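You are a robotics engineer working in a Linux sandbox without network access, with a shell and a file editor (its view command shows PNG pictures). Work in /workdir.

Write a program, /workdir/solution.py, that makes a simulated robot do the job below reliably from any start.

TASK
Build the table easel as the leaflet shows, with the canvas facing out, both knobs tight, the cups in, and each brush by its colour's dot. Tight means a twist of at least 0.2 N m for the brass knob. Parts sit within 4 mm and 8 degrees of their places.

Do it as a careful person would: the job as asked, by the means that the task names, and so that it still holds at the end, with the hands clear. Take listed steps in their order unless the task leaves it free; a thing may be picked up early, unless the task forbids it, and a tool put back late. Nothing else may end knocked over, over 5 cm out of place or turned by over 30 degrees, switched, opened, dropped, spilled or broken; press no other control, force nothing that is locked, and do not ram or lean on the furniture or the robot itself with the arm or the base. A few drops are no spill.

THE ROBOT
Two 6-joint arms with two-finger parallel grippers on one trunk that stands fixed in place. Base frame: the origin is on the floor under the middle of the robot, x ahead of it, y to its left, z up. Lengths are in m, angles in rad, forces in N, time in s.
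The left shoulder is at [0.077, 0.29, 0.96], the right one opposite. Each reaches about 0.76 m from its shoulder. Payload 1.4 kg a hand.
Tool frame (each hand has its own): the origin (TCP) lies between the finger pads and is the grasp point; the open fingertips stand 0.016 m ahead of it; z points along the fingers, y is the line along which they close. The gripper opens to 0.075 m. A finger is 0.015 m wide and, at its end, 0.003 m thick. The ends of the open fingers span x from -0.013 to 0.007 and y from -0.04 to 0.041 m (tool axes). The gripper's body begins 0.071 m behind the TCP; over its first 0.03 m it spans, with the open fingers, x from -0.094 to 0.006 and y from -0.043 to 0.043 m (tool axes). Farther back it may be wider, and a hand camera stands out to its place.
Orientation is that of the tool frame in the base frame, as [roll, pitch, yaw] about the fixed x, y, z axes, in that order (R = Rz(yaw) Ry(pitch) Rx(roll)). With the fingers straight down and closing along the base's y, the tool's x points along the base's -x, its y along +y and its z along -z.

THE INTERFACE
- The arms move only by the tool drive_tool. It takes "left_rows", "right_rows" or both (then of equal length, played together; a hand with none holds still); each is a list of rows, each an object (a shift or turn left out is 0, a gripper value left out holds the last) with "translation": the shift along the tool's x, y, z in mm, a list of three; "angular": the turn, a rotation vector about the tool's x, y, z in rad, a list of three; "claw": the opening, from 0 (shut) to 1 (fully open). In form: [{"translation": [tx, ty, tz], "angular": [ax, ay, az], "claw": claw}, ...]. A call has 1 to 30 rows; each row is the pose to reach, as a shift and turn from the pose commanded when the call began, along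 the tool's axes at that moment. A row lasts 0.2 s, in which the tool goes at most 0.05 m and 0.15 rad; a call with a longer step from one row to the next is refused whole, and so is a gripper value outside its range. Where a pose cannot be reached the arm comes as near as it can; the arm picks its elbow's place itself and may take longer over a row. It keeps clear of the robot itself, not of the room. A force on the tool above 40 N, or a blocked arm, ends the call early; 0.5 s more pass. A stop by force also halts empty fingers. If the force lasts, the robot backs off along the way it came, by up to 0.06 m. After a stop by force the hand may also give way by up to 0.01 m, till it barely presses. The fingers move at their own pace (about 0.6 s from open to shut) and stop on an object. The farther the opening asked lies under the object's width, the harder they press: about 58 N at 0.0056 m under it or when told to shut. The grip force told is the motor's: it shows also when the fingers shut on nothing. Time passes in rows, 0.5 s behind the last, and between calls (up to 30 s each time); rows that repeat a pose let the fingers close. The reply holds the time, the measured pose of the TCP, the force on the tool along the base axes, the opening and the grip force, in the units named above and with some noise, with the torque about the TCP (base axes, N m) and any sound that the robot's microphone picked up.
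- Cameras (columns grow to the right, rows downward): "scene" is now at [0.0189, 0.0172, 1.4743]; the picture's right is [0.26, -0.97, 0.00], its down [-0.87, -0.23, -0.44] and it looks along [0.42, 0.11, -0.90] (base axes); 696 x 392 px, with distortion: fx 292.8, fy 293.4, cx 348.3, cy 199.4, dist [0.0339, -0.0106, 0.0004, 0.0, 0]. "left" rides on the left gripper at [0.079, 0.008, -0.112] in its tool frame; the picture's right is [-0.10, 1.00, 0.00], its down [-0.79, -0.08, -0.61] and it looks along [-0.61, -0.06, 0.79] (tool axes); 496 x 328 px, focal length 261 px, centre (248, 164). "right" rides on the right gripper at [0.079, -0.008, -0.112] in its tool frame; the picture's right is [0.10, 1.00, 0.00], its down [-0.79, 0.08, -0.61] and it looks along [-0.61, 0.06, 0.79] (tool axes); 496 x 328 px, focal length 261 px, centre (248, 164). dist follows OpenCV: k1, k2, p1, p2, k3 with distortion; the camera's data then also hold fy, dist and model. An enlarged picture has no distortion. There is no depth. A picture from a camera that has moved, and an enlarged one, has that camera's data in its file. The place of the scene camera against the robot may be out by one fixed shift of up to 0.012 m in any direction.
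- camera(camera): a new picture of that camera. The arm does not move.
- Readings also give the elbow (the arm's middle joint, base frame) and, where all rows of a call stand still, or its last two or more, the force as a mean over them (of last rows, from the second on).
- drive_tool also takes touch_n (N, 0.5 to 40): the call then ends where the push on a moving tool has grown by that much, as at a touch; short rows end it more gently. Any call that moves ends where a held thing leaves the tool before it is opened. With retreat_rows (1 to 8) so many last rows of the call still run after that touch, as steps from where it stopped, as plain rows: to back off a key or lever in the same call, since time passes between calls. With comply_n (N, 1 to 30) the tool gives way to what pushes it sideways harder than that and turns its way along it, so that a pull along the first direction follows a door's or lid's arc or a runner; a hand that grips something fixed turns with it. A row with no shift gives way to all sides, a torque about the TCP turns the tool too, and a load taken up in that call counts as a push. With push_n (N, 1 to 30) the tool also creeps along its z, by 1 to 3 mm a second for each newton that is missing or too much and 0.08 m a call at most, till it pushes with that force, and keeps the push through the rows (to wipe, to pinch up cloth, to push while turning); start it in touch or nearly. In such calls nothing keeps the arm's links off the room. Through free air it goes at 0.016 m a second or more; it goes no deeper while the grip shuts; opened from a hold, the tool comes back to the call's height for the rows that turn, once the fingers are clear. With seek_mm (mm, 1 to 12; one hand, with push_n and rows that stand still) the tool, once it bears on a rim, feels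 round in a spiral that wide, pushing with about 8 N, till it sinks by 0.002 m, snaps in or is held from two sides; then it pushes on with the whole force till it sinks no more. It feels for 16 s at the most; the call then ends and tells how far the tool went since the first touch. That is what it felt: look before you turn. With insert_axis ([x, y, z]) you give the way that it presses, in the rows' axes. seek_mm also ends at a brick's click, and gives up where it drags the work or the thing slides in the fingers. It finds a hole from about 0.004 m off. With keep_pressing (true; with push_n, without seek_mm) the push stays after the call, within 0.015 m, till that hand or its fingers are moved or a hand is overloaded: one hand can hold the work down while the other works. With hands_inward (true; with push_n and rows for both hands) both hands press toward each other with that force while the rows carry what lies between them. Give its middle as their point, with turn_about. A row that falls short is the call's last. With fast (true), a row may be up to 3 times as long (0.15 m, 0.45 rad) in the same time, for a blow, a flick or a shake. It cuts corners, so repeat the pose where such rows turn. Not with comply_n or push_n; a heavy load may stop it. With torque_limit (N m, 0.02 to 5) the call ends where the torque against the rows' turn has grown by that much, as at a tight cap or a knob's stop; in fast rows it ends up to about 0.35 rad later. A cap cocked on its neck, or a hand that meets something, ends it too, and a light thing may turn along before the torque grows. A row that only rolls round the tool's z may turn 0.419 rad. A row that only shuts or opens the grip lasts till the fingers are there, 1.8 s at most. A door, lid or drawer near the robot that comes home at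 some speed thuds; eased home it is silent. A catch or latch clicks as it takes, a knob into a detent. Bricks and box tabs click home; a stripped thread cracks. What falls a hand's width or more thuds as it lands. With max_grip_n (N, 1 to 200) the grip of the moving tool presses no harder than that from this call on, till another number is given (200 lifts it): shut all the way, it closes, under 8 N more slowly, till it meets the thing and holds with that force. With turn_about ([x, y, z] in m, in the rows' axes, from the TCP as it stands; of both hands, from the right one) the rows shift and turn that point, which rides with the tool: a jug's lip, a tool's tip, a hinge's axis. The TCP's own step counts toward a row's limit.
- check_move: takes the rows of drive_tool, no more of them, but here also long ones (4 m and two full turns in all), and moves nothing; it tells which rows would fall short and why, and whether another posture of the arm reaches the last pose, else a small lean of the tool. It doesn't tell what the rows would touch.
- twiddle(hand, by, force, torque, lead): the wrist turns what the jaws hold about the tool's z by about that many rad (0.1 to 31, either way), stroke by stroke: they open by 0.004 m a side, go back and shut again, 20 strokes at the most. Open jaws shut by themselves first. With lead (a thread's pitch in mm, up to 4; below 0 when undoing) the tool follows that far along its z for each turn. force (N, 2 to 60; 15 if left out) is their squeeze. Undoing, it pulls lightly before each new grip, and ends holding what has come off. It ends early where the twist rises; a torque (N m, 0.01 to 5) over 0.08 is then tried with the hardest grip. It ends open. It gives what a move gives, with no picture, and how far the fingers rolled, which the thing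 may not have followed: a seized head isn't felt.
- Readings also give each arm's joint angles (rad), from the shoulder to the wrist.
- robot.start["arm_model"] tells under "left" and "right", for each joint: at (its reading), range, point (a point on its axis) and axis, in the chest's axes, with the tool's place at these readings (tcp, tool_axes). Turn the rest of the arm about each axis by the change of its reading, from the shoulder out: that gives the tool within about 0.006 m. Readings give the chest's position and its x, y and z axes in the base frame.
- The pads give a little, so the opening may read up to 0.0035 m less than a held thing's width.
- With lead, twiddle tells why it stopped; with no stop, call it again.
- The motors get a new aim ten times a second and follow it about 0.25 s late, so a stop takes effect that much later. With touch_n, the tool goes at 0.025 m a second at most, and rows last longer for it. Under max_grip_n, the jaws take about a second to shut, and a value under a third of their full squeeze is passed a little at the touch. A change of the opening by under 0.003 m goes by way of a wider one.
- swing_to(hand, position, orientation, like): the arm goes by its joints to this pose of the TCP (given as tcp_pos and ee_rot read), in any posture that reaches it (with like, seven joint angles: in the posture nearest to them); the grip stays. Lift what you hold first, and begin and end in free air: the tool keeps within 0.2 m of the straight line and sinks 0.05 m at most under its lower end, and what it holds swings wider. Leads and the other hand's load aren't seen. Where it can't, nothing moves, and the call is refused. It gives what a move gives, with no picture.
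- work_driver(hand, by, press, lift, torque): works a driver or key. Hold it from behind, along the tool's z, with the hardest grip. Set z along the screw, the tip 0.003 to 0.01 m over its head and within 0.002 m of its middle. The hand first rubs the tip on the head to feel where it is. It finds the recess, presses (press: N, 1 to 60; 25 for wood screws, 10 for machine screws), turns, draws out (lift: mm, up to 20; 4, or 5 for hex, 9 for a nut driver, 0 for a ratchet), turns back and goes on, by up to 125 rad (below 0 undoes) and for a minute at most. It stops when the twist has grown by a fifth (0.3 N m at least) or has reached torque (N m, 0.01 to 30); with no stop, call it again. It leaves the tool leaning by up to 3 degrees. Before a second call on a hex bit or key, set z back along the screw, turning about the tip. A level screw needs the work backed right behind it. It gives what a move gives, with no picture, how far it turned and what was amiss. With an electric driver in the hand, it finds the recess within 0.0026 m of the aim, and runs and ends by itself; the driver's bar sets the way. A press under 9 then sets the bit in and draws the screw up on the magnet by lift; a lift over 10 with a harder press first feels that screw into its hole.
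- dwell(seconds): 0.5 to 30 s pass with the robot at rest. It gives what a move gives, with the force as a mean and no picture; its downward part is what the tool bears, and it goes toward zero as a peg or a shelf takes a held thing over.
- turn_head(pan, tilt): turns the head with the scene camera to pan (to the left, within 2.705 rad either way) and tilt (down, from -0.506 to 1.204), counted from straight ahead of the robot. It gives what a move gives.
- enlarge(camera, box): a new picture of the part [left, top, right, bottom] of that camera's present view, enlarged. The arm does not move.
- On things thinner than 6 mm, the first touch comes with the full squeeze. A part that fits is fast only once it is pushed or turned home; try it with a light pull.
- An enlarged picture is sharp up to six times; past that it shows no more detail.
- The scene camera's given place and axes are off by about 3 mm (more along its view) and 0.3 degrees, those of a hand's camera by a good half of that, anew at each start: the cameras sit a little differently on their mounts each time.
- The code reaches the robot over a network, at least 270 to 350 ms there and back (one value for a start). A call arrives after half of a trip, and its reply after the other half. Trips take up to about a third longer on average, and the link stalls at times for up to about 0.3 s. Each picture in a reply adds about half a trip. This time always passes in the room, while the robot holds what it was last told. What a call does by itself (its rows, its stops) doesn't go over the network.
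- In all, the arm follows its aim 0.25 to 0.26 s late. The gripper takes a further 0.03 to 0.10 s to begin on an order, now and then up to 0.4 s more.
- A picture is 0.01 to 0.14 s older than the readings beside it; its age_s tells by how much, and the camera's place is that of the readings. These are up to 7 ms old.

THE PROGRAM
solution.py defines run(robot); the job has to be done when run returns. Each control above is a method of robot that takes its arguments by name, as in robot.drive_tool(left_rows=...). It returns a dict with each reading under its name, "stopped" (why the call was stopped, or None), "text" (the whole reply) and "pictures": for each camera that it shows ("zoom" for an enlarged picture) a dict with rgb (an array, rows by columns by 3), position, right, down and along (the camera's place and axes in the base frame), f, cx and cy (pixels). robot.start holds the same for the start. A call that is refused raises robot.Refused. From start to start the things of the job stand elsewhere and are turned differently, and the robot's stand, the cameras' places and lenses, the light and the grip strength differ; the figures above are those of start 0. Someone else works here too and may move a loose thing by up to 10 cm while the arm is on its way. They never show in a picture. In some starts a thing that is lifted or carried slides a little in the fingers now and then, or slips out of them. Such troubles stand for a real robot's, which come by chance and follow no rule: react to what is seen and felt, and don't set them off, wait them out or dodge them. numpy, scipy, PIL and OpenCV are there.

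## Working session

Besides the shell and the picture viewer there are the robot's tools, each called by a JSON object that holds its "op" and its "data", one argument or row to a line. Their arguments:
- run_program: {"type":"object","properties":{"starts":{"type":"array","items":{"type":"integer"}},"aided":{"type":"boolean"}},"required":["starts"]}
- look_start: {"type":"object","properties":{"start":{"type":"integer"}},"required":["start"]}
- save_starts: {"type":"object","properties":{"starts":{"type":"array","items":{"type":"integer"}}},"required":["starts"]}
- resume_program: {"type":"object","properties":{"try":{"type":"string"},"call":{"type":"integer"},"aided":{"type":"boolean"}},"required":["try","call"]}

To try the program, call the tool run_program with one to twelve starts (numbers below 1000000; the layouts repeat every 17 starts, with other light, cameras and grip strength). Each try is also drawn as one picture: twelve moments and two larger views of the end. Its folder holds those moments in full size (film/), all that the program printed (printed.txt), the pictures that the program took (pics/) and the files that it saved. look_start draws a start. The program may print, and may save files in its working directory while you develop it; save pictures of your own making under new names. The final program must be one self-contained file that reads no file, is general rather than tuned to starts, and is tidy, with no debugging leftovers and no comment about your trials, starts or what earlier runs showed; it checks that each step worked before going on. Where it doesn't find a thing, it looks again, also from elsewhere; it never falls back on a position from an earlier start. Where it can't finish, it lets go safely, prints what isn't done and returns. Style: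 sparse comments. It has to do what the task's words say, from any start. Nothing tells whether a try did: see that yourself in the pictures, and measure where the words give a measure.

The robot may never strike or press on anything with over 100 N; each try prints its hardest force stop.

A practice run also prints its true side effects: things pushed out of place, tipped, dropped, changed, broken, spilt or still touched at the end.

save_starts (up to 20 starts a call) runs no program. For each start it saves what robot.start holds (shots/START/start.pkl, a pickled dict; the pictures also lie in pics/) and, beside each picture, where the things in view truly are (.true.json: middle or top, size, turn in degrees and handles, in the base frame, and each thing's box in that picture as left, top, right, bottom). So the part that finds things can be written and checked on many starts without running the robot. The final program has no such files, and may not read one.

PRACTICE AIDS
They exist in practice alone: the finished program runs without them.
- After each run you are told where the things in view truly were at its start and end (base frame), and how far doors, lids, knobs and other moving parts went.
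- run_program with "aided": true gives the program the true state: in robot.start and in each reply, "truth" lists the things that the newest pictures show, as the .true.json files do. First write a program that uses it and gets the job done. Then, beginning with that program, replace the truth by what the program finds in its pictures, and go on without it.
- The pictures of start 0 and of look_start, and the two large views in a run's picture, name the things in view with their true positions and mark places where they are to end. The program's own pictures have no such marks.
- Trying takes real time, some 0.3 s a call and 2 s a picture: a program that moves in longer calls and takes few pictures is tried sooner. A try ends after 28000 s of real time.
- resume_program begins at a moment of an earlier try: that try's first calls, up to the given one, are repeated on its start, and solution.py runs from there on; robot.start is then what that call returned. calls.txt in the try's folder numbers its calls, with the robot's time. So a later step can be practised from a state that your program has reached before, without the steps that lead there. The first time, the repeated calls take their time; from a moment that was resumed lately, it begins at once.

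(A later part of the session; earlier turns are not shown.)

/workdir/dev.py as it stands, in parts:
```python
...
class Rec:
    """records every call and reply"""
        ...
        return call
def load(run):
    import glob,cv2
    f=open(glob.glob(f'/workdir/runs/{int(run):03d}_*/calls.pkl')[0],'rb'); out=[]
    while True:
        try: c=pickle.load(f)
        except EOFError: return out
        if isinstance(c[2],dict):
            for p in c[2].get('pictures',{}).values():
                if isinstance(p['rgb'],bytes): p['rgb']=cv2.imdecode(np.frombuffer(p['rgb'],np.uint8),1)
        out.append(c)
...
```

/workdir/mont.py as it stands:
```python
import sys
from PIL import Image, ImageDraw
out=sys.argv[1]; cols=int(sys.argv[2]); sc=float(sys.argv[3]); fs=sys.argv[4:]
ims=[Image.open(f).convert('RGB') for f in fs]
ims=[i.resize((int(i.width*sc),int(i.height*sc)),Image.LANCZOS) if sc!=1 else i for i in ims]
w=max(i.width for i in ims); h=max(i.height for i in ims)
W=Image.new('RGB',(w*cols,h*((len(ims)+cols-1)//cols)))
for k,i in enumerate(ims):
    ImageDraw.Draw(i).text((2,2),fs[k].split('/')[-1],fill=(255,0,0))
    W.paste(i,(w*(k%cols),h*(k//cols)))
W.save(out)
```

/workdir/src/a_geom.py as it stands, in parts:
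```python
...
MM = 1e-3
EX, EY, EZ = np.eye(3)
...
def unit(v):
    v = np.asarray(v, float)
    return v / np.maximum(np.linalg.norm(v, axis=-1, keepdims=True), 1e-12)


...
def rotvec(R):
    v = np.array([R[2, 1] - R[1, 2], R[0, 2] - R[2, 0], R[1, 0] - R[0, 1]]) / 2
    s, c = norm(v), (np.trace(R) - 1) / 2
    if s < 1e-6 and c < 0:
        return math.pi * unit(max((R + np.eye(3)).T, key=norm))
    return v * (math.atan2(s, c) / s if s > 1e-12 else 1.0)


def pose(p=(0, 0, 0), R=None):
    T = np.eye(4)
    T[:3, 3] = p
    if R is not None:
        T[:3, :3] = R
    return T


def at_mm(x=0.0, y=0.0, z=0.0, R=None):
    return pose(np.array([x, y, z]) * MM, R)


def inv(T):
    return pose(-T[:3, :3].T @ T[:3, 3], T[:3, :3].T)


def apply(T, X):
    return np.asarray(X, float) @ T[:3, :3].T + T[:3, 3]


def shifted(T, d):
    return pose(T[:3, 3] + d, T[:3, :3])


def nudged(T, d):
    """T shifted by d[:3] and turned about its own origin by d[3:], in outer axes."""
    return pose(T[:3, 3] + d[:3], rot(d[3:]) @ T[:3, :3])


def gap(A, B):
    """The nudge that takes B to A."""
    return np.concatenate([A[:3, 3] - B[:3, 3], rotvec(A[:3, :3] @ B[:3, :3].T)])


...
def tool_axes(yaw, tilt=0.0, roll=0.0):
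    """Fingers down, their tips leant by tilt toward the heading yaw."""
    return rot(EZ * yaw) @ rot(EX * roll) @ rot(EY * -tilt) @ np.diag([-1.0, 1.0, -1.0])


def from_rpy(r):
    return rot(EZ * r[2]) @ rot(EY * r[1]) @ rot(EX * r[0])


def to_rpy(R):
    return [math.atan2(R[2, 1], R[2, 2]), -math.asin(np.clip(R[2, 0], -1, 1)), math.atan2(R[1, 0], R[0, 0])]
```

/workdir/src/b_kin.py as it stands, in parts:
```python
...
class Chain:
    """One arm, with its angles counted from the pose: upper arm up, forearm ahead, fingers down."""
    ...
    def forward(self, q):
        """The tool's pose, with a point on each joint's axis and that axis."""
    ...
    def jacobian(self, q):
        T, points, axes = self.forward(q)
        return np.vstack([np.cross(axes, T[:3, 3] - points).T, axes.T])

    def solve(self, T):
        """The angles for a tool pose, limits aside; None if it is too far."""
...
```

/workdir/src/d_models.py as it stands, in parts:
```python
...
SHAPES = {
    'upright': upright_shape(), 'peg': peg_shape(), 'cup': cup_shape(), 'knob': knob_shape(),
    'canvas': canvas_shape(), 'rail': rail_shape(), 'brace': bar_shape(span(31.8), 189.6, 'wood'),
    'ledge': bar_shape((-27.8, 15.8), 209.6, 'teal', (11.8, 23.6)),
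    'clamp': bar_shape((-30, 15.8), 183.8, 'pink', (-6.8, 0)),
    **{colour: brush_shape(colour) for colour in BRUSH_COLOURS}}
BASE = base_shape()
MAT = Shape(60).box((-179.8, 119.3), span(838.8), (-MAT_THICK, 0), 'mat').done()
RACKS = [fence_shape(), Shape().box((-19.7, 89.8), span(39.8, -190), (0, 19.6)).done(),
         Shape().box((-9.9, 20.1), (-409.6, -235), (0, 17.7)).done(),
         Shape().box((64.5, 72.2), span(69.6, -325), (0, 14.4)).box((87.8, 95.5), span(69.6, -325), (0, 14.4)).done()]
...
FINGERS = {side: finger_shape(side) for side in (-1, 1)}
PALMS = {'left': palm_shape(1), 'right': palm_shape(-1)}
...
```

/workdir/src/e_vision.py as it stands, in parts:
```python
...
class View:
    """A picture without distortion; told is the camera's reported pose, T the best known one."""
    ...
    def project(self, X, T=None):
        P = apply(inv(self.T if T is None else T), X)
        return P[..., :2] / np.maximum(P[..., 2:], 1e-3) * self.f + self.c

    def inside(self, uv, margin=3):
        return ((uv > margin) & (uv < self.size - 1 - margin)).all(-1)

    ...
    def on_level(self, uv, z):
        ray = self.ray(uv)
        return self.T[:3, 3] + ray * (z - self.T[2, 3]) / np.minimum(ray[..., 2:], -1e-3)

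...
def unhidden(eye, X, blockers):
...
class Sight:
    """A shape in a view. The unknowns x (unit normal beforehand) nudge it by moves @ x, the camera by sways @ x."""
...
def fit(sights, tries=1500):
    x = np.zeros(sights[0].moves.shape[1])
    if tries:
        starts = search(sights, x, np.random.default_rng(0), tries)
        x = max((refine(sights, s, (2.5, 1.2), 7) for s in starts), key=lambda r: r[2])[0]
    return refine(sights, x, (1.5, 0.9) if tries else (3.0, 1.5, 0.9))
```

{"op": "run_program", "data": {
  "starts": [1,2,4,5,6,7,9,13],
  "aided": true
}}

```text
start 1: the program ran to its end; ended at 16 s after 17 calls; force stops 0; side effects: none; picture: runs/007_start1/film.png
truly, at the start (base frame, m): easel upright middle [0.49, -0.19, 0.863], turned -90.0 degrees; ledge peg middle [0.294, -0.22, 0.756], turned -90.0 degrees; easel upright middle [0.42, -0.19, 0.863], turned -90.0 degrees; ledge peg middle [0.294, -0.28, 0.756], turned -90.0 degrees; bottom brace middle [0.39, 0.19, 0.765], turned 0.0 degrees; canvas ledge middle [0.39, 0.254, 0.771], turned 0.0 degrees; canvas clamp middle [0.39, 0.337, 0.761], turned -180.0 degrees; top rail middle [0.39, 0.39, 0.764], turned 0.0 degrees; painted canvas middle [0.5, -0.325, 0.799], turned -90.0 degrees; dipping cup middle [0.355, -0.194, 0.769], turned 82.0 degrees; dipping cup middle [0.35, -0.277, 0.769], turned -90.0 degrees; red stencil brush middle [0.425, -0.345, 0.802], turned -90.0 degrees; yellow stencil brush middle [0.425, -0.255, 0.802], turned -90.0 degrees; green stencil brush middle [0.425, -0.39, 0.802], turned -90.0 degrees; blue stencil brush middle [0.425, -0.3, 0.802], turned -90.0 degrees; brass knob middle [0.385, -0.322, 0.756], turned 100.0 degrees
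truly, at the end (base frame, m): easel upright middle [0.49, -0.19, 0.863], turned -90.0 degrees; ledge peg middle [0.294, -0.22, 0.756], turned -90.0 degrees; easel upright middle [0.42, -0.19, 0.863], turned -90.0 degrees; ledge peg middle [0.294, -0.28, 0.756], turned -90.0 degrees; bottom brace middle [0.39, 0.19, 0.765], turned 0.0 degrees; canvas ledge middle [0.39, 0.254, 0.771], turned 0.0 degrees; canvas clamp middle [0.39, 0.337, 0.761], turned -180.0 degrees; top rail middle [0.39, 0.39, 0.764], turned 0.0 degrees; painted canvas middle [0.5, -0.325, 0.799], turned -90.0 degrees; dipping cup middle [0.355, -0.194, 0.769], turned 82.0 degrees; dipping cup middle [0.35, -0.277, 0.769], turned -90.0 degrees; red stencil brush middle [0.425, -0.345, 0.802], turned -90.0 degrees; yellow stencil brush middle [0.425, -0.255, 0.802], turned -90.0 degrees; green stencil brush middle [0.425, -0.39, 0.802], turned -90.0 degrees; blue stencil brush middle [0.425, -0.3, 0.802], turned -90.0 degrees; brass knob middle [0.385, -0.322, 0.756], turned 100.0 degrees

start 2: the program ran to its end; ended at 17 s after 17 calls; force stops 0; side effects: none; picture: runs/007_start2/film.png
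truly, at the start (base frame, m): easel upright middle [0.64, -0.19, 0.863], turned -90.0 degrees; ledge peg middle [0.444, -0.22, 0.756], turned -90.0 degrees; easel upright middle [0.57, -0.19, 0.863], turned -90.0 degrees; ledge peg middle [0.444, -0.28, 0.756], turned -90.0 degrees; bottom brace middle [0.54, 0.19, 0.765], turned 0.0 degrees; canvas ledge middle [0.54, 0.254, 0.771], turned 0.0 degrees; canvas clamp middle [0.54, 0.337, 0.761], turned -180.0 degrees; top rail middle [0.54, 0.39, 0.764], turned 0.0 degrees; painted canvas middle [0.65, -0.325, 0.799], turned -90.0 degrees; dipping cup middle [0.401, -0.171, 0.769], turned 61.0 degrees; dipping cup middle [0.5, -0.277, 0.769], turned -90.0 degrees; red stencil brush middle [0.575, -0.345, 0.802], turned -90.0 degrees; yellow stencil brush middle [0.575, -0.255, 0.802], turned -90.0 degrees; green stencil brush middle [0.575, -0.39, 0.802], turned -90.0 degrees; blue stencil brush middle [0.575, -0.3, 0.802], turned -90.0 degrees; brass knob middle [0.379, -0.361, 0.749], turned 124.0 degrees
truly, at the end (base frame, m): easel upright middle [0.64, -0.19, 0.863], turned -90.0 degrees; ledge peg middle [0.444, -0.22, 0.756], turned -90.0 degrees; easel upright middle [0.57, -0.19, 0.863], turned -90.0 degrees; ledge peg middle [0.444, -0.28, 0.756], turned -90.0 degrees; bottom brace middle [0.54, 0.19, 0.765], turned 0.0 degrees; canvas ledge middle [0.54, 0.254, 0.771], turned 0.0 degrees; canvas clamp middle [0.54, 0.337, 0.761], turned -180.0 degrees; top rail middle [0.54, 0.39, 0.764], turned 0.0 degrees; painted canvas middle [0.65, -0.325, 0.799], turned -90.0 degrees; dipping cup middle [0.401, -0.171, 0.769], turned 61.0 degrees; dipping cup middle [0.5, -0.277, 0.769], turned -90.0 degrees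; red stencil brush middle [0.575, -0.345, 0.802], turned -90.0 degrees; yellow stencil brush middle [0.575, -0.255, 0.802], turned -90.0 degrees; green stencil brush middle [0.575, -0.39, 0.802], turned -90.0 degrees; blue stencil brush middle [0.575, -0.3, 0.802], turned -90.0 degrees; brass knob middle [0.379, -0.361, 0.749], turned 124.0 degrees

start 4: the program ran to its end; ended at 18 s after 17 calls; force stops 0; side effects: none; picture: runs/007_start4/film.png
truly, at the start (base frame, m): easel upright middle [0.54, -0.19, 0.863], turned -90.0 degrees; ledge peg middle [0.344, -0.22, 0.756], turned -90.0 degrees; easel upright middle [0.47, -0.19, 0.863], turned -90.0 degrees; ledge peg middle [0.344, -0.28, 0.756], turned -90.0 degrees; bottom brace middle [0.44, 0.19, 0.765], turned 0.0 degrees; canvas ledge middle [0.44, 0.254, 0.771], turned 0.0 degrees; canvas clamp middle [0.493, 0.464, 0.746], turned 1.0 degrees; top rail middle [0.44, 0.39, 0.764], turned 0.0 degrees; painted canvas middle [0.55, -0.325, 0.799], turned -90.0 degrees; dipping cup middle [0.393, -0.166, 0.769], turned -92.0 degrees; dipping cup middle [0.4, -0.277, 0.769], turned -90.0 degrees; red stencil brush middle [0.475, -0.345, 0.802], turned -90.0 degrees; yellow stencil brush middle [0.475, -0.255, 0.802], turned -90.0 degrees; green stencil brush middle [0.475, -0.39, 0.802], turned -90.0 degrees; blue stencil brush middle [0.475, -0.3, 0.802], turned -90.0 degrees; brass knob middle [0.311, -0.357, 0.756], turned -12.0 degrees
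truly, at the end (base frame, m): easel upright middle [0.54, -0.19, 0.863], turned -90.0 degrees; ledge peg middle [0.344, -0.22, 0.756], turned -90.0 degrees; easel upright middle [0.47, -0.19, 0.863], turned -90.0 degrees; ledge peg middle [0.344, -0.28, 0.756], turned -90.0 degrees; bottom brace middle [0.44, 0.19, 0.765], turned 0.0 degrees; canvas ledge middle [0.44, 0.254, 0.771], turned 0.0 degrees; canvas clamp middle [0.493, 0.464, 0.746], turned 1.0 degrees; top rail middle [0.44, 0.39, 0.764], turned 0.0 degrees; painted canvas middle [0.55, -0.325, 0.799], turned -90.0 degrees; dipping cup middle [0.393, -0.166, 0.769], turned -92.0 degrees; dipping cup middle [0.4, -0.277, 0.769], turned -90.0 degrees; red stencil brush middle [0.475, -0.345, 0.802], turned -90.0 degrees; yellow stencil brush middle [0.475, -0.255, 0.802], turned -90.0 degrees; green stencil brush middle [0.475, -0.39, 0.802], turned -90.0 degrees; blue stencil brush middle [0.475, -0.3, 0.802], turned -90.0 degrees; brass knob middle [0.311, -0.357, 0.756], turned -12.0 degrees

start 5: the program ran to its end; ended at 17 s after 17 calls; force stops 0; side effects: none; picture: runs/007_start5/film.png
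truly, at the start (base frame, m): easel upright middle [0.54, -0.19, 0.863], turned -90.0 degrees; ledge peg middle [0.344, -0.22, 0.756], turned -90.0 degrees; easel upright middle [0.47, -0.19, 0.863], turned -90.0 degrees; ledge peg middle [0.344, -0.28, 0.756], turned -90.0 degrees; bottom brace middle [0.44, 0.19, 0.765], turned 0.0 degrees; canvas ledge middle [0.44, 0.254, 0.771], turned 0.0 degrees; canvas clamp middle [0.48, 0.334, 0.761], turned 1.0 degrees; top rail middle [0.44, 0.39, 0.764], turned 0.0 degrees; painted canvas middle [0.55, -0.325, 0.799], turned -90.0 degrees; dipping cup middle [0.256, -0.177, 0.755], turned 88.0 degrees; dipping cup middle [0.414, -0.224, 0.769], turned 79.0 degrees; red stencil brush middle [0.475, -0.345, 0.802], turned -90.0 degrees; yellow stencil brush middle [0.475, -0.255, 0.802], turned -90.0 degrees; green stencil brush middle [0.475, -0.39, 0.802], turned -90.0 degrees; blue stencil brush middle [0.475, -0.3, 0.802], turned -90.0 degrees; brass knob middle [0.391, -0.322, 0.756], turned -166.0 degrees
truly, at the end (base frame, m): easel upright middle [0.54, -0.19, 0.863], turned -90.0 degrees; ledge peg middle [0.344, -0.22, 0.756], turned -90.0 degrees; easel upright middle [0.47, -0.19, 0.863], turned -90.0 degrees; ledge peg middle [0.344, -0.28, 0.756], turned -90.0 degrees; bottom brace middle [0.44, 0.19, 0.765], turned 0.0 degrees; canvas ledge middle [0.44, 0.254, 0.771], turned 0.0 degrees; canvas clamp middle [0.48, 0.334, 0.761], turned 1.0 degrees; top rail middle [0.44, 0.39, 0.764], turned 0.0 degrees; painted canvas middle [0.55, -0.325, 0.799], turned -90.0 degrees; dipping cup middle [0.256, -0.177, 0.755], turned 88.0 degrees; dipping cup middle [0.414, -0.224, 0.769], turned 79.0 degrees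; red stencil brush middle [0.475, -0.345, 0.802], turned -90.0 degrees; yellow stencil brush middle [0.475, -0.255, 0.802], turned -90.0 degrees; green stencil brush middle [0.475, -0.39, 0.802], turned -90.0 degrees; blue stencil brush middle [0.475, -0.3, 0.802], turned -90.0 degrees; brass knob middle [0.391, -0.322, 0.756], turned -166.0 degrees

start 6: the program ran to its end; ended at 17 s after 17 calls; force stops 0; side effects: none; picture: runs/007_start6/film.png
truly, at the start (base frame, m): easel upright middle [0.44, -0.04, 0.863], turned -90.0 degrees; ledge peg middle [0.244, -0.07, 0.756], turned -90.0 degrees; easel upright middle [0.37, -0.04, 0.863], turned -90.0 degrees; ledge peg middle [0.244, -0.13, 0.756], turned -90.0 degrees; bottom brace middle [0.34, 0.34, 0.765], turned 0.0 degrees; canvas ledge middle [0.34, 0.404, 0.771], turned 0.0 degrees; canvas clamp middle [0.34, 0.487, 0.761], turned -180.0 degrees; top rail middle [0.34, 0.54, 0.764], turned 0.0 degrees; painted canvas middle [0.45, -0.175, 0.799], turned -90.0 degrees; dipping cup middle [0.3, -0.065, 0.769], turned -90.0 degrees; dipping cup middle [0.3, -0.127, 0.769], turned -90.0 degrees; red stencil brush middle [0.375, -0.195, 0.802], turned -90.0 degrees; yellow stencil brush middle [0.375, -0.105, 0.802], turned -90.0 degrees; green stencil brush middle [0.375, -0.24, 0.802], turned -90.0 degrees; blue stencil brush middle [0.375, -0.15, 0.802], turned -90.0 degrees; brass knob middle [0.215, -0.219, 0.756], turned -99.0 degrees
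truly, at the end (base frame, m): easel upright middle [0.44, -0.04, 0.863], turned -90.0 degrees; ledge peg middle [0.244, -0.07, 0.756], turned -90.0 degrees; easel upright middle [0.37, -0.04, 0.863], turned -90.0 degrees; ledge peg middle [0.244, -0.13, 0.756], turned -90.0 degrees; bottom brace middle [0.34, 0.34, 0.765], turned 0.0 degrees; canvas ledge middle [0.34, 0.404, 0.771], turned 0.0 degrees; canvas clamp middle [0.34, 0.487, 0.761], turned -180.0 degrees; top rail middle [0.34, 0.54, 0.764], turned 0.0 degrees; painted canvas middle [0.45, -0.175, 0.799], turned -90.0 degrees; dipping cup middle [0.3, -0.065, 0.769], turned -90.0 degrees; dipping cup middle [0.3, -0.127, 0.769], turned -90.0 degrees; red stencil brush middle [0.375, -0.195, 0.802], turned -90.0 degrees; yellow stencil brush middle [0.375, -0.105, 0.802], turned -90.0 degrees; green stencil brush middle [0.375, -0.24, 0.802], turned -90.0 degrees; blue stencil brush middle [0.375, -0.15, 0.802], turned -90.0 degrees; brass knob middle [0.215, -0.219, 0.756], turned -99.0 degrees

start 7: the program ran to its end; ended at 15 s after 17 calls; force stops 0; side effects: none; picture: runs/007_start7/film.png
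truly, at the start (base frame, m): easel upright middle [0.59, -0.09, 0.863], turned -90.0 degrees; ledge peg middle [0.394, -0.12, 0.756], turned -90.0 degrees; easel upright middle [0.52, -0.09, 0.863], turned -90.0 degrees; ledge peg middle [0.394, -0.18, 0.756], turned -90.0 degrees; bottom brace middle [0.49, 0.29, 0.765], turned 0.0 degrees; canvas ledge middle [0.49, 0.354, 0.771], turned 0.0 degrees; canvas clamp middle [0.461, 0.556, 0.746], turned 173.0 degrees; top rail middle [0.49, 0.49, 0.764], turned 0.0 degrees; painted canvas middle [0.6, -0.225, 0.799], turned -90.0 degrees; dipping cup middle [0.471, -0.103, 0.769], turned -63.0 degrees; dipping cup middle [0.45, -0.177, 0.769], turned -90.0 degrees; red stencil brush middle [0.525, -0.245, 0.802], turned -90.0 degrees; yellow stencil brush middle [0.525, -0.155, 0.802], turned -90.0 degrees; green stencil brush middle [0.525, -0.29, 0.802], turned -90.0 degrees; blue stencil brush middle [0.525, -0.2, 0.802], turned -90.0 degrees; brass knob middle [0.445, -0.24, 0.756], turned 90.0 degrees
truly, at the end (base frame, m): easel upright middle [0.59, -0.09, 0.863], turned -90.0 degrees; ledge peg middle [0.394, -0.12, 0.756], turned -90.0 degrees; easel upright middle [0.52, -0.09, 0.863], turned -90.0 degrees; ledge peg middle [0.394, -0.18, 0.756], turned -90.0 degrees; bottom brace middle [0.49, 0.29, 0.765], turned 0.0 degrees; canvas ledge middle [0.49, 0.354, 0.771], turned 0.0 degrees; canvas clamp middle [0.461, 0.556, 0.746], turned 173.0 degrees; top rail middle [0.49, 0.49, 0.764], turned 0.0 degrees; painted canvas middle [0.6, -0.225, 0.799], turned -90.0 degrees; dipping cup middle [0.471, -0.103, 0.769], turned -63.0 degrees; dipping cup middle [0.45, -0.177, 0.769], turned -90.0 degrees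; red stencil brush middle [0.525, -0.245, 0.802], turned -90.0 degrees; yellow stencil brush middle [0.525, -0.155, 0.802], turned -90.0 degrees; green stencil brush middle [0.525, -0.29, 0.802], turned -90.0 degrees; blue stencil brush middle [0.525, -0.2, 0.802], turned -90.0 degrees; brass knob middle [0.445, -0.24, 0.756], turned 90.0 degrees

start 9: the program ran to its end; ended at 18 s after 17 calls; force stops 0; side effects: none; picture: runs/007_start9/film.png
truly, at the start (base frame, m): easel upright middle [0.54, -0.04, 0.863], turned -90.0 degrees; ledge peg middle [0.344, -0.07, 0.756], turned -90.0 degrees; easel upright middle [0.47, -0.04, 0.863], turned -90.0 degrees; ledge peg middle [0.344, -0.13, 0.756], turned -90.0 degrees; bottom brace middle [0.44, 0.34, 0.765], turned 0.0 degrees; canvas ledge middle [0.44, 0.404, 0.771], turned 0.0 degrees; canvas clamp middle [0.44, 0.487, 0.761], turned -180.0 degrees; top rail middle [0.44, 0.54, 0.764], turned 0.0 degrees; painted canvas middle [0.55, -0.175, 0.799], turned -90.0 degrees; dipping cup middle [0.412, -0.04, 0.769], turned -23.0 degrees; dipping cup middle [0.425, -0.097, 0.769], turned 60.0 degrees; red stencil brush middle [0.475, -0.195, 0.802], turned -90.0 degrees; yellow stencil brush middle [0.475, -0.105, 0.802], turned -90.0 degrees; green stencil brush middle [0.475, -0.24, 0.802], turned -90.0 degrees; blue stencil brush middle [0.475, -0.15, 0.802], turned -90.0 degrees; brass knob middle [0.424, -0.193, 0.756], turned -136.0 degrees
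truly, at the end (base frame, m): easel upright middle [0.54, -0.04, 0.863], turned -90.0 degrees; ledge peg middle [0.344, -0.07, 0.756], turned -90.0 degrees; easel upright middle [0.47, -0.04, 0.863], turned -90.0 degrees; ledge peg middle [0.344, -0.13, 0.756], turned -90.0 degrees; bottom brace middle [0.44, 0.34, 0.765], turned 0.0 degrees; canvas ledge middle [0.44, 0.404, 0.771], turned 0.0 degrees; canvas clamp middle [0.44, 0.487, 0.761], turned -180.0 degrees; top rail middle [0.44, 0.54, 0.764], turned 0.0 degrees; painted canvas middle [0.55, -0.175, 0.799], turned -90.0 degrees; dipping cup middle [0.412, -0.04, 0.769], turned -23.0 degrees; dipping cup middle [0.425, -0.097, 0.769], turned 60.0 degrees; red stencil brush middle [0.475, -0.195, 0.802], turned -90.0 degrees; yellow stencil brush middle [0.475, -0.105, 0.802], turned -90.0 degrees; green stencil brush middle [0.475, -0.24, 0.802], turned -90.0 degrees; blue stencil brush middle [0.475, -0.15, 0.802], turned -90.0 degrees; brass knob middle [0.424, -0.193, 0.756], turned -136.0 degrees

start 13: the program ran to its end; ended at 15 s after 17 calls; force stops 0; side effects: none; picture: runs/007_start13/film.png
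truly, at the start (base frame, m): easel upright middle [0.59, -0.19, 0.863], turned -90.0 degrees; ledge peg middle [0.394, -0.22, 0.756], turned -90.0 degrees; easel upright middle [0.52, -0.19, 0.863], turned -90.0 degrees; ledge peg middle [0.394, -0.28, 0.756], turned -90.0 degrees; bottom brace middle [0.49, 0.19, 0.765], turned 0.0 degrees; canvas ledge middle [0.49, 0.254, 0.771], turned 0.0 degrees; canvas clamp middle [0.495, 0.478, 0.746], turned 174.0 degrees; top rail middle [0.49, 0.39, 0.764], turned 0.0 degrees; painted canvas middle [0.6, -0.325, 0.799], turned -90.0 degrees; dipping cup middle [0.45, -0.215, 0.769], turned -90.0 degrees; dipping cup middle [0.483, -0.278, 0.769], turned -126.0 degrees; red stencil brush middle [0.525, -0.345, 0.802], turned -90.0 degrees; yellow stencil brush middle [0.525, -0.255, 0.802], turned -90.0 degrees; green stencil brush middle [0.525, -0.39, 0.802], turned -90.0 degrees; blue stencil brush middle [0.525, -0.3, 0.802], turned -90.0 degrees; brass knob middle [0.476, -0.338, 0.756], turned 173.0 degrees
truly, at the end (base frame, m): easel upright middle [0.59, -0.19, 0.863], turned -90.0 degrees; ledge peg middle [0.394, -0.22, 0.756], turned -90.0 degrees; easel upright middle [0.52, -0.19, 0.863], turned -90.0 degrees; ledge peg middle [0.394, -0.28, 0.756], turned -90.0 degrees; bottom brace middle [0.49, 0.19, 0.765], turned 0.0 degrees; canvas ledge middle [0.49, 0.254, 0.771], turned 0.0 degrees; canvas clamp middle [0.495, 0.478, 0.746], turned 174.0 degrees; top rail middle [0.49, 0.39, 0.764], turned 0.0 degrees; painted canvas middle [0.6, -0.325, 0.799], turned -90.0 degrees; dipping cup middle [0.45, -0.215, 0.769], turned -90.0 degrees; dipping cup middle [0.483, -0.278, 0.769], turned -126.0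 degrees; red stencil brush middle [0.525, -0.345, 0.802], turned -90.0 degrees; yellow stencil brush middle [0.525, -0.255, 0.802], turned -90.0 degrees; green stencil brush middle [0.525, -0.39, 0.802], turned -90.0 degrees; blue stencil brush middle [0.525, -0.3, 0.802], turned -90.0 degrees; brass knob middle [0.476, -0.338, 0.756], turned 173.0 degrees
```

```bash
cd /workdir; ls runs; for d in runs/00[7-9]* runs/01*; do cat $d/log.txt | tr '\n' ' '; echo; done
```

```text
002_start0
003_start0
004_start0
005_start0
006_start0
007_start1
007_start13
007_start2
007_start4
007_start5
007_start6
007_start7
007_start9
1797986828.1274912 1797986853.6756105 
1797986827.6210341 1797986853.6174605 
1797986828.1550333 1797986856.019563 
1797986786.0174708 1797986815.0295544 
1797986828.1847706 1797986853.701265 
1797986785.3729808 1797986813.3329852 
1797986786.074419 1797986812.1701427 
1797986786.1322415 1797986815.2081344 
cat: 'runs/01*/log.txt': No such file or directory
```

```bash
cd /workdir && python - <<'E'
import re
s=open('dev.py').read()
s=s.replace("""    f=open(glob.glob(f'/workdir/runs/{int(run):03d}_*/calls.pkl')[0],'rb'); out=[]""","""    f=open(rundir(run)+'/calls.pkl','rb'); out=[]""")
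s=s.replace("def load(run):","""def rundir(run):
    import glob
    a=str(run).split('_'); return sorted(glob.glob(f'/workdir/runs/{int(a[0]):03d}_start'+(a[1] if len(a)>1 else '*')) or glob.glob(f'/workdir/runs/{int(a[0]):03d}_*'))[0]
def load(run):""")
open('dev.py','w').write(s)
E
ls runs/007_start5/pics | head -30; python mont.py tmp/a.png 2 1 runs/007_start{5,13,2}/pics/00{7,8}_zoom.png
```

```text
000_left.json
000_left.png
000_right.json
000_right.png
000_scene.json
000_scene.png
007_scene.json
007_scene.png
008_zoom.json
008_zoom.png
009_zoom.json
009_zoom.png
010_zoom.json
010_zoom.png
011_zoom.json
011_zoom.png
012_zoom.json
012_zoom.png
016_left.json
016_left.png
017_zoom.json
017_zoom.png
018_right.json
018_right.png
019_zoom.json
019_zoom.pngTraceback (most recent call last):
  File "/workdir/mont.py", line 4, in <module>
    ims=[Image.open(f).convert('RGB') for f in fs]
         ~~~~~~~~~~^^^
    fp = builtins.open(filename, "rb")
FileNotFoundError: [Errno 2] No such file or directory: 'runs/007_start5/pics/007_zoom.png'
```

View /workdir/tmp/a.png

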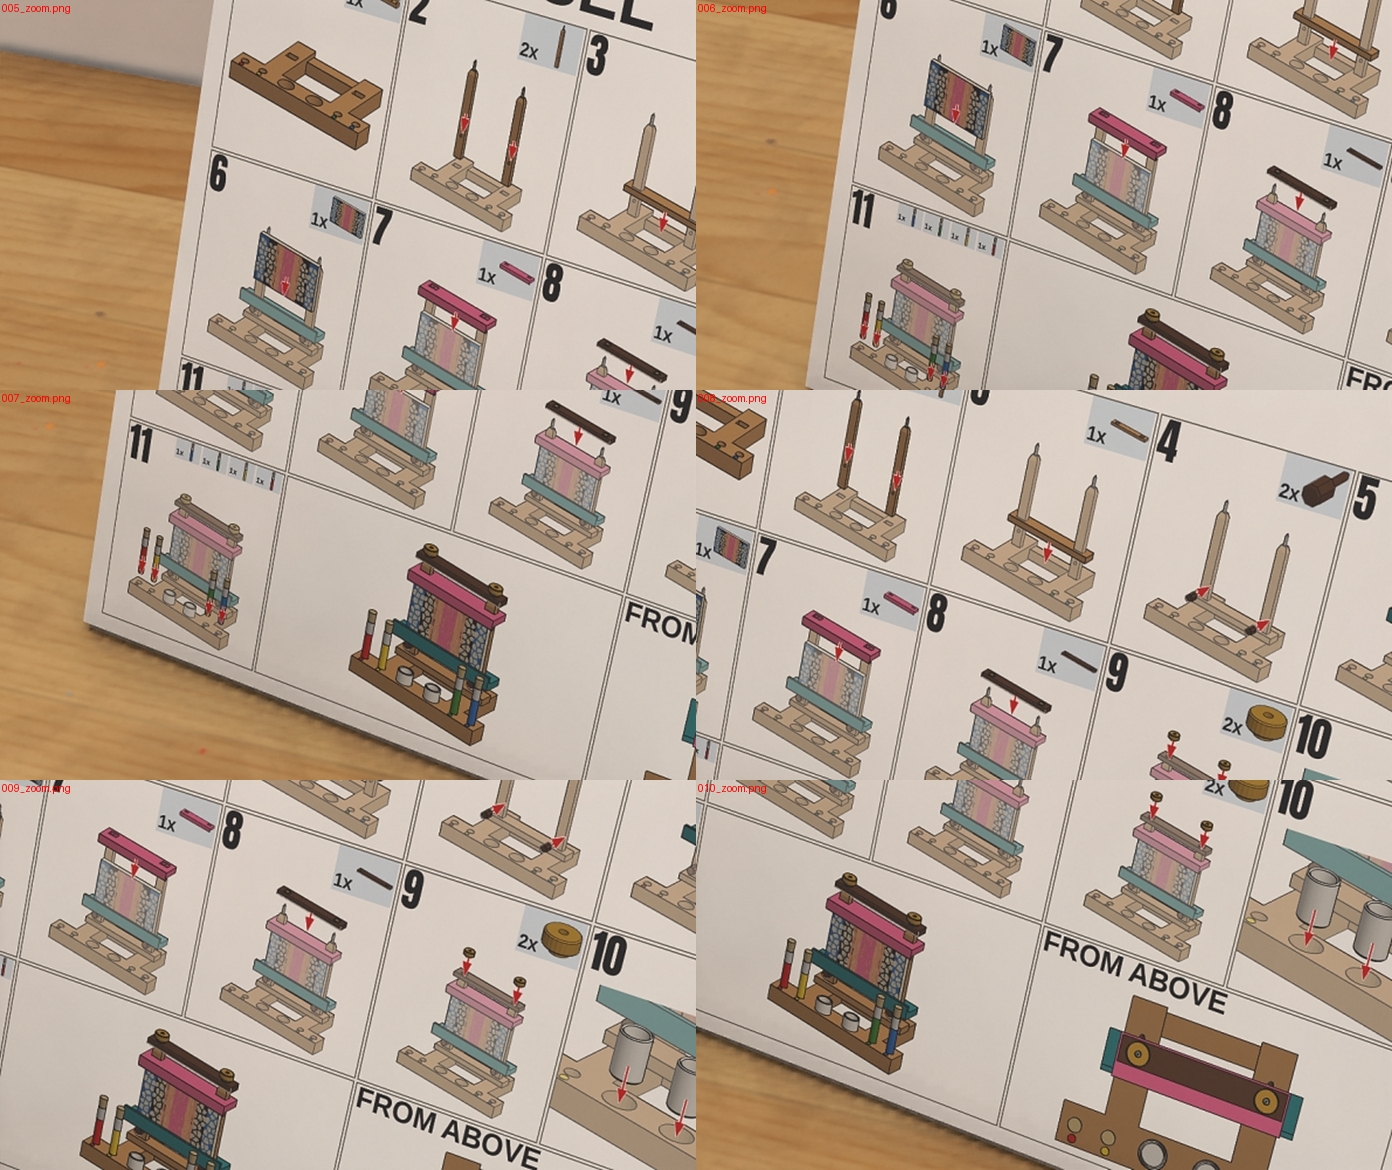

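```bash
cd /workdir && python mont.py tmp/a.png 2 1 runs/007_start{5,13,2}/pics/00{8,9}_zoom.png
```

```text
(no output)
```

View /workdir/tmp/a.png

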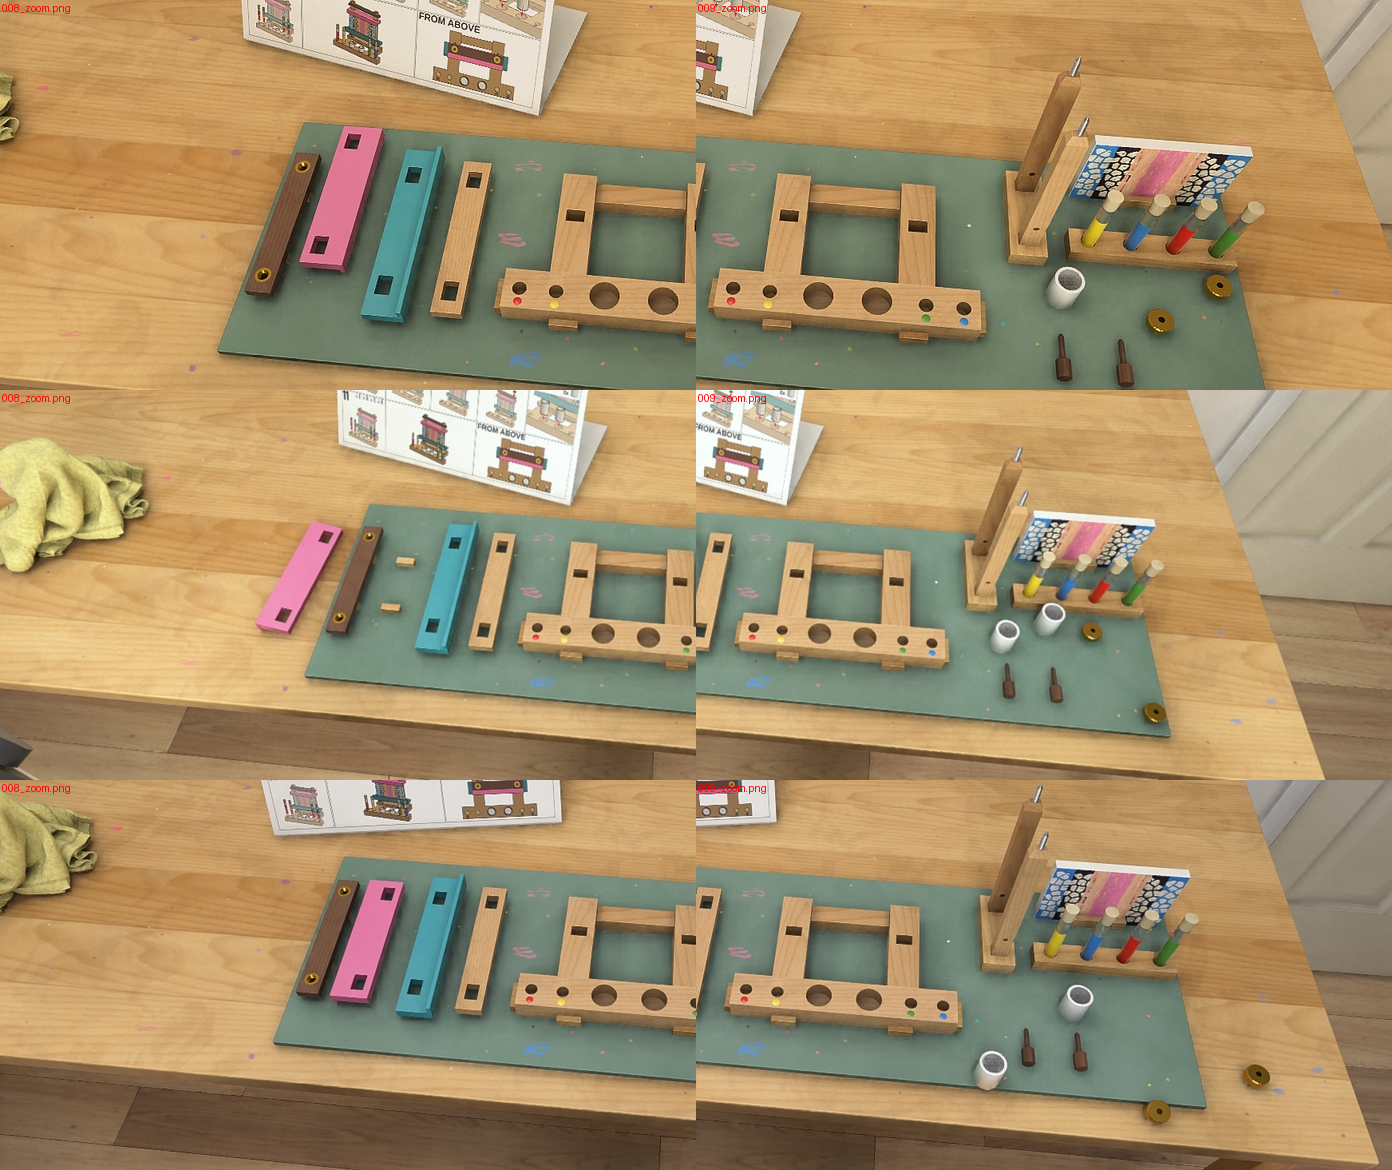

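```bash
cd /workdir && cat > tmp/c1.py <<'E'
import sys; sys.path.insert(0,'/workdir')
from dev import *
from e_vision import *
def Rz(d): return rot(EZ*math.radians(d))
KIND={'easel upright':'upright','ledge peg':'peg','bottom brace':'brace','canvas ledge':'ledge','canvas clamp':'clamp','top rail':'rail','painted canvas':'canvas','dipping cup':'cup','brass knob':'knob'}
S={}
def cam(v,items,sig):
    sw=np.diag(sig); ss=[Sight(v,s,T,sways=sw,blockers=[(a,b,0) for a,b in items if a is not s or b is not T]+v.robot) for s,T in items]
    x,c,sc=fit(ss); v.T=nudged(v.T,sw@x); return sc
for n in (1,2,4,5,6,7,9,13):
    C=load(f'7_{n}'); tr=[c[2]['truth'] for c in C if c[0]=='camera'][0]
    b=[t for t in tr if t['name']=='bottom brace'][0]['centre']; K=pose([b[0]+.03,b[1]-.19,.749])
    items=[(s,K) for s in [MAT,BASE]+RACKS]
    for t in tr:
        k=KIND.get(t['name'],t['name'].split()[0]); R=Rz(t['yaw']+90)
        if k=='peg': R=rot(EY*math.pi/2)
        elif t['tilt']>3: continue
        items.append((SHAPES[k],pose(np.array(t['centre'])-R@SHAPES[k].middle,R)))
    V=[]
    for nm,kw,r in C[1:]:
        if nm in('camera','enlarge'): V.append(View(list(r['pictures'].values())[0],kw['camera'])); V[-1].r=last
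        else: last=r
    out=[]
    for v in (V[1],V[2],V[6],V[8]):
        if v.camera!='scene':
            H=pose(v.r[v.camera+'_tcp_pos'],from_rpy(v.r[v.camera+'_ee_rot']))
            hb=lambda H:[(FINGERS[k],H@pose([0,k*.0375,0]),.003) for k in (-1,1)]+[(PALMS[v.camera],H@at_mm(0,0,0),-0.02)][:0]
            v.robot=hb(H)
        sc=cam(v,items,[.008]*3+[.006 if v.camera=='scene' else .04]*3)
        if v.camera!='scene': v.robot=hb(v.T@inv(v.told)@H)
        col={}; im=cv2.GaussianBlur(v.rgb,(0,0),1)
        for s,T in items:
            if not len(s.spots): continue
            X=apply(T,s.spots[:,:3]); N=s.spots[:,3:]@T[:3,:3].T; P=s.paints
            if s is MAT: X=apply(T,np.array([(x,y,0) for x in range(-160,110,20) for y in range(-400,401,20)])*MM); N=np.tile(EZ,(len(X),1)); P=np.array(['mat']*len(X))
            e=v.T[:3,3]; uv=v.project(X); m=v.inside(uv)&((unit(e-X)*N).sum(1)>.3)&unhidden(e,X+N*.001,[(a,b,0) for a,b in items]+v.robot)
            if v.camera!='scene': m&=uv[:,1]<235
            for p,(a,b) in zip(P[m],uv[m].round().astype(int)): col.setdefault(p,[]).append(im[b,a])
        mat=np.median(col['mat'],0); out.append(f'{sc:.2f}{mat.astype(int)}')
        for p,c in col.items(): S.setdefault((p,v.camera=='scene'),[]).append(np.array(c)*np.array([105,130,115])/mat)
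        if n==13 and v is V[1]: print(apply(inv(K),v.on_level([[396,168],[414,169],[414,173],[381,214],[400,215],[400,219]],.759))*1000)
    print(n,*out)
for k,c in sorted(S.items()):
    hsv=cv2.cvtColor(np.vstack(c)[None].astype(np.float32),cv2.COLOR_RGB2HSV)[0]
    if k[0] in('red','walnut'): hsv[:,0]=(hsv[:,0]+180)%360-180
    hsv[:,1]*=100
    print(k[0],k[1],len(hsv),*np.percentile(hsv,[3,15,50,85,97],axis=0).T.astype(int))
E
OMP_NUM_THREADS=1 python tmp/c1.py
```

```text
1 0.91[112 134 123] 0.88[115 138 126] 0.90[120 142 133] 0.84[112 129 115]
2 0.90[110 129 115] 0.88[111 132 118] 0.91[121 140 127] 0.77[139 159 140]
4 0.90[126 145 119] 0.87[126 143 118] 0.88[138 162 139] 0.83[144 167 144]
5 0.91[106 121  97] 0.88[108 123  99] 0.88[120 137 114] 0.83[140 153 126]
6 0.91[111 127 108] 0.85[108 123 104] 0.86[124 138 113] 0.89[123 141 120]
7 0.94[119 141 122] 0.86[117 139 122] 0.88[107 125 110] 0.90[130 158 142]
9 0.92[116 125  97] 0.88[117 125  97] 0.87[121 142 119] 0.84[145 165 134]
[[ 12.183  343.793   10.    ]
 [ 13.0129 316.9841  10.    ]
 [  5.969  315.1761  10.    ]
 [-67.4443 343.5328  10.    ]
 [-66.4278 316.5956  10.    ]
 [-72.8158 314.8741  10.    ]]
13 0.89[118 142 123] 0.87[119 141 123] 0.88[131 151 135] 0.83[137 152 132]
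blue False 146 [ 25  34 210 218 319] [ 4  9 41 64 70] [ 61  78 101 139 154]
blue True 103 [ 26 203 213 229 280] [ 3  9 43 65 70] [ 64  77 116 156 171]
brass False 146 [38 41 44 56 65] [42 53 69 74 75] [ 64  76 133 161 170]
brass True 127 [38 41 41 56 62] [47 64 77 79 80] [ 69  74 123 133 148]
green False 98 [ 43  51  79 101 105] [46 49 54 62 66] [ 72  86  99 115 125]
green True 111 [ 47  63  85 102 106] [43 52 59 63 66] [ 61  72  93 117 128]
mat False 3166 [ 55 137 145 150 160] [14 17 19 21 30] [ 77 104 130 144 155]
mat True 3383 [ 75 141 145 148 152] [13 17 19 20 21] [ 83 104 130 140 148]
pink False 155 [323 329 337 348 354] [29 33 38 43 45] [ 78 110 167 209 219]
pink True 235 [328 334 339 345 352] [26 37 42 45 48] [ 78  99 168 209 227]
red False 88 [ 4  6 15 23 27] [51 59 69 83 86] [ 99 108 125 151 168]
red True 111 [ 4  5 10 17 22] [63 70 79 85 86] [ 94 104 136 160 178]
teal False 249 [171 178 184 186 187] [39 46 52 55 60] [ 51  71 130 166 178]
teal True 216 [173 178 185 188 189] [41 48 52 55 58] [ 48  65 125 171 180]
walnut False 561 [ 23  26  41  72 100] [12 14 23 40 46] [ 44  56  72 100 125]
walnut True 468 [22 24 28 43 66] [14 22 34 43 47] [ 40  64  77 104 119]
white False 623 [ 63 108 152 185 200] [ 3  5  8 12 17] [ 86 114 168 197 212]
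white True 500 [ 79 123 153 190 202] [ 3  3  6 11 16] [119 144 206 225 236]
wood False 834 [32 34 37 44 62] [25 33 41 52 56] [ 62  83 143 196 207]
wood True 662 [32 34 35 37 38] [35 38 41 46 56] [ 78 116 189 201 208]
yellow False 169 [39 43 51 56 63] [52 59 67 79 83] [103 115 135 169 188]
yellow True 96 [42 44 51 54 56] [63 68 75 81 83] [105 126 158 195 208]
```

```bash
cd /workdir && cat > solution.py <<'E'
import sys; sys.path.insert(0,'/workdir')
from dev import *
from b_kin import *
def run(robot):
    robot=Rec(robot); sys.stdout=open('log.txt','w',buffering=1); h='right'
    ch=Chain(robot.start['arm_model'][h],np.array([0,0,0.96])); S={}
    def sw(T):
        robot.swing_to(hand=h,position=list(T[:3,3]),orientation=to_rpy(T[:3,:3])); S['c']=T
    def go(tag,Ts,claw=0):
        rows=[]
        for T in Ts:
            if T.shape==(6,): T=ch.forward(T)[0]
            M=inv(S['c'])@T; rows.append({'translation':list(M[:3,3]*1000),'angular':list(rotvec(M[:3,:3])),'claw':claw})
        r=robot.drive_tool(right_rows=rows); S['c']=T
        H=pose(r[h+'_tcp_pos'],from_rpy(r[h+'_ee_rot'])); q=ch.solve(H); w=np.r_[r.get(h+'_mean force',r[h+'_force']),r[h+'_torque']]
        print(tag,((ch.solve(T)-q)*1000).round(0).astype(int),(gap(T,H)[:3]*1000).round(1),w[:3].round(1),(ch.jacobian(q).T@w).round(2),r['stopped'] or ''); return q
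    robot.swing_to(hand='left',position=[0.15,0.58,1.02],orientation=to_rpy(tool_axes(1.0,0.3)))
    T=pose([0.36,-0.40,0.86],tool_axes(0.1,0.5)); sw(T); q0=ch.solve(T); go('0',[q0]*2)
    for k in (4,8,12,20,30,26,22,18,10,0): go(f'ramp{k}',[q0+k*MM]*3)
    rng=np.random.default_rng(0)
    for k in range(6):
        q=q0+rng.normal(size=6)*0.003; go('dith',[q+a*MM for a in (16,16,-12,-12,8,8,-6,-6,4,4,-2,-2,0,0)])
    for k in range(6):
        q=q0+rng.normal(size=6)*0.003; go('dith1',[q+a*MM for a in (20,-20,16,-13,10,-8,6,-4,2,0,0)])
    for k in range(5):
        q=q0+rng.normal(size=6)*0.003; U=ch.forward(q)[0]; go('down',[shifted(U,EZ*z*MM) for z in (10,12,12,8,4,0,0)])
    for z in (80,60,40,20,10,5,0,-5,-10,-15,-20,-25,-25,-15,-5,5,30):
        go(f'z{z}',[pose([0.36,-0.40,0.755+z*MM],T[:3,:3])]*4)
E
```

```text
(no output)
```

{"op": "run_program", "data": {
  "starts": [0,30],
  "aided": true
}}

```text
start 0: the program ran to its end; ended at 100 s after 47 calls; force stops 0; side effects: none; picture: runs/008_start0/film.png
truly, at the start (base frame, m): easel upright middle [0.59, -0.09, 0.863], turned -90.0 degrees; ledge peg middle [0.394, -0.12, 0.756], turned -90.0 degrees; easel upright middle [0.52, -0.09, 0.863], turned -90.0 degrees; ledge peg middle [0.394, -0.18, 0.756], turned -90.0 degrees; bottom brace middle [0.49, 0.29, 0.765], turned 0.0 degrees; canvas ledge middle [0.49, 0.354, 0.771], turned 0.0 degrees; canvas clamp middle [0.49, 0.437, 0.761], turned -180.0 degrees; top rail middle [0.49, 0.49, 0.764], turned 0.0 degrees; painted canvas middle [0.6, -0.225, 0.799], turned -90.0 degrees; dipping cup middle [0.47, -0.09, 0.769], turned 51.0 degrees; dipping cup middle [0.45, -0.177, 0.769], turned -90.0 degrees; red stencil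 brush middle [0.525, -0.245, 0.802], turned -90.0 degrees; yellow stencil brush middle [0.525, -0.155, 0.802], turned -90.0 degrees; green stencil brush middle [0.525, -0.29, 0.802], turned -90.0 degrees; blue stencil brush middle [0.525, -0.2, 0.802], turned -90.0 degrees; brass knob middle [0.352, -0.216, 0.756], turned 163.0 degrees
truly, at the end (base frame, m): easel upright middle [0.59, -0.09, 0.863], turned -90.0 degrees; ledge peg middle [0.394, -0.12, 0.756], turned -90.0 degrees; easel upright middle [0.52, -0.09, 0.863], turned -90.0 degrees; ledge peg middle [0.394, -0.18, 0.756], turned -90.0 degrees; bottom brace middle [0.49, 0.29, 0.765], turned 0.0 degrees; canvas ledge middle [0.49, 0.354, 0.771], turned 0.0 degrees; canvas clamp middle [0.49, 0.437, 0.761], turned -180.0 degrees; top rail middle [0.49, 0.49, 0.764], turned 0.0 degrees; painted canvas middle [0.6, -0.225, 0.799], turned -90.0 degrees; dipping cup middle [0.47, -0.09, 0.769], turned 51.0 degrees; dipping cup middle [0.45, -0.177, 0.769], turned -90.0 degrees; red stencil brush middle [0.525, -0.245, 0.802], turned -90.0 degrees; yellow stencil brush middle [0.525, -0.155, 0.802], turned -90.0 degrees; green stencil brush middle [0.525, -0.29, 0.802], turned -90.0 degrees; blue stencil brush middle [0.525, -0.2, 0.802], turned -90.0 degrees; brass knob middle [0.352, -0.216, 0.756], turned 163.0 degrees

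start 30: the program ran to its end; ended at 99 s after 47 calls; force stops 1, the hardest at 40 N; side effects: none; picture: runs/008_start30/film.png
truly, at the start (base frame, m): easel upright middle [0.59, -0.19, 0.863], turned -90.0 degrees; ledge peg middle [0.394, -0.22, 0.756], turned -90.0 degrees; easel upright middle [0.52, -0.19, 0.863], turned -90.0 degrees; ledge peg middle [0.394, -0.28, 0.756], turned -90.0 degrees; bottom brace middle [0.49, 0.19, 0.765], turned 0.0 degrees; canvas ledge middle [0.49, 0.254, 0.771], turned 0.0 degrees; canvas clamp middle [0.495, 0.478, 0.746], turned 174.0 degrees; top rail middle [0.49, 0.39, 0.764], turned 0.0 degrees; painted canvas middle [0.6, -0.325, 0.799], turned -90.0 degrees; dipping cup middle [0.45, -0.215, 0.769], turned -90.0 degrees; dipping cup middle [0.483, -0.278, 0.769], turned -126.0 degrees; red stencil brush middle [0.525, -0.345, 0.802], turned -90.0 degrees; yellow stencil brush middle [0.525, -0.255, 0.802], turned -90.0 degrees; green stencil brush middle [0.525, -0.39, 0.802], turned -90.0 degrees; blue stencil brush middle [0.525, -0.3, 0.802], turned -90.0 degrees; brass knob middle [0.476, -0.338, 0.756], turned 173.0 degrees
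truly, at the end (base frame, m): easel upright middle [0.59, -0.19, 0.863], turned -90.0 degrees; ledge peg middle [0.394, -0.22, 0.756], turned -90.0 degrees; easel upright middle [0.52, -0.19, 0.863], turned -90.0 degrees; ledge peg middle [0.394, -0.28, 0.756], turned -90.0 degrees; bottom brace middle [0.49, 0.19, 0.765], turned 0.0 degrees; canvas ledge middle [0.49, 0.254, 0.771], turned 0.0 degrees; canvas clamp middle [0.495, 0.478, 0.746], turned 174.0 degrees; top rail middle [0.49, 0.39, 0.764], turned 0.0 degrees; painted canvas middle [0.6, -0.325, 0.799], turned -90.0 degrees; dipping cup middle [0.45, -0.215, 0.769], turned -90.0 degrees; dipping cup middle [0.483, -0.278, 0.769], turned -126.0 degrees; red stencil brush middle [0.525, -0.345, 0.802], turned -90.0 degrees; yellow stencil brush middle [0.525, -0.255, 0.802], turned -90.0 degrees; green stencil brush middle [0.525, -0.39, 0.802], turned -90.0 degrees; blue stencil brush middle [0.525, -0.3, 0.802], turned -90.0 degrees; brass knob middle [0.476, -0.338, 0.756], turned 173.0 degrees
```

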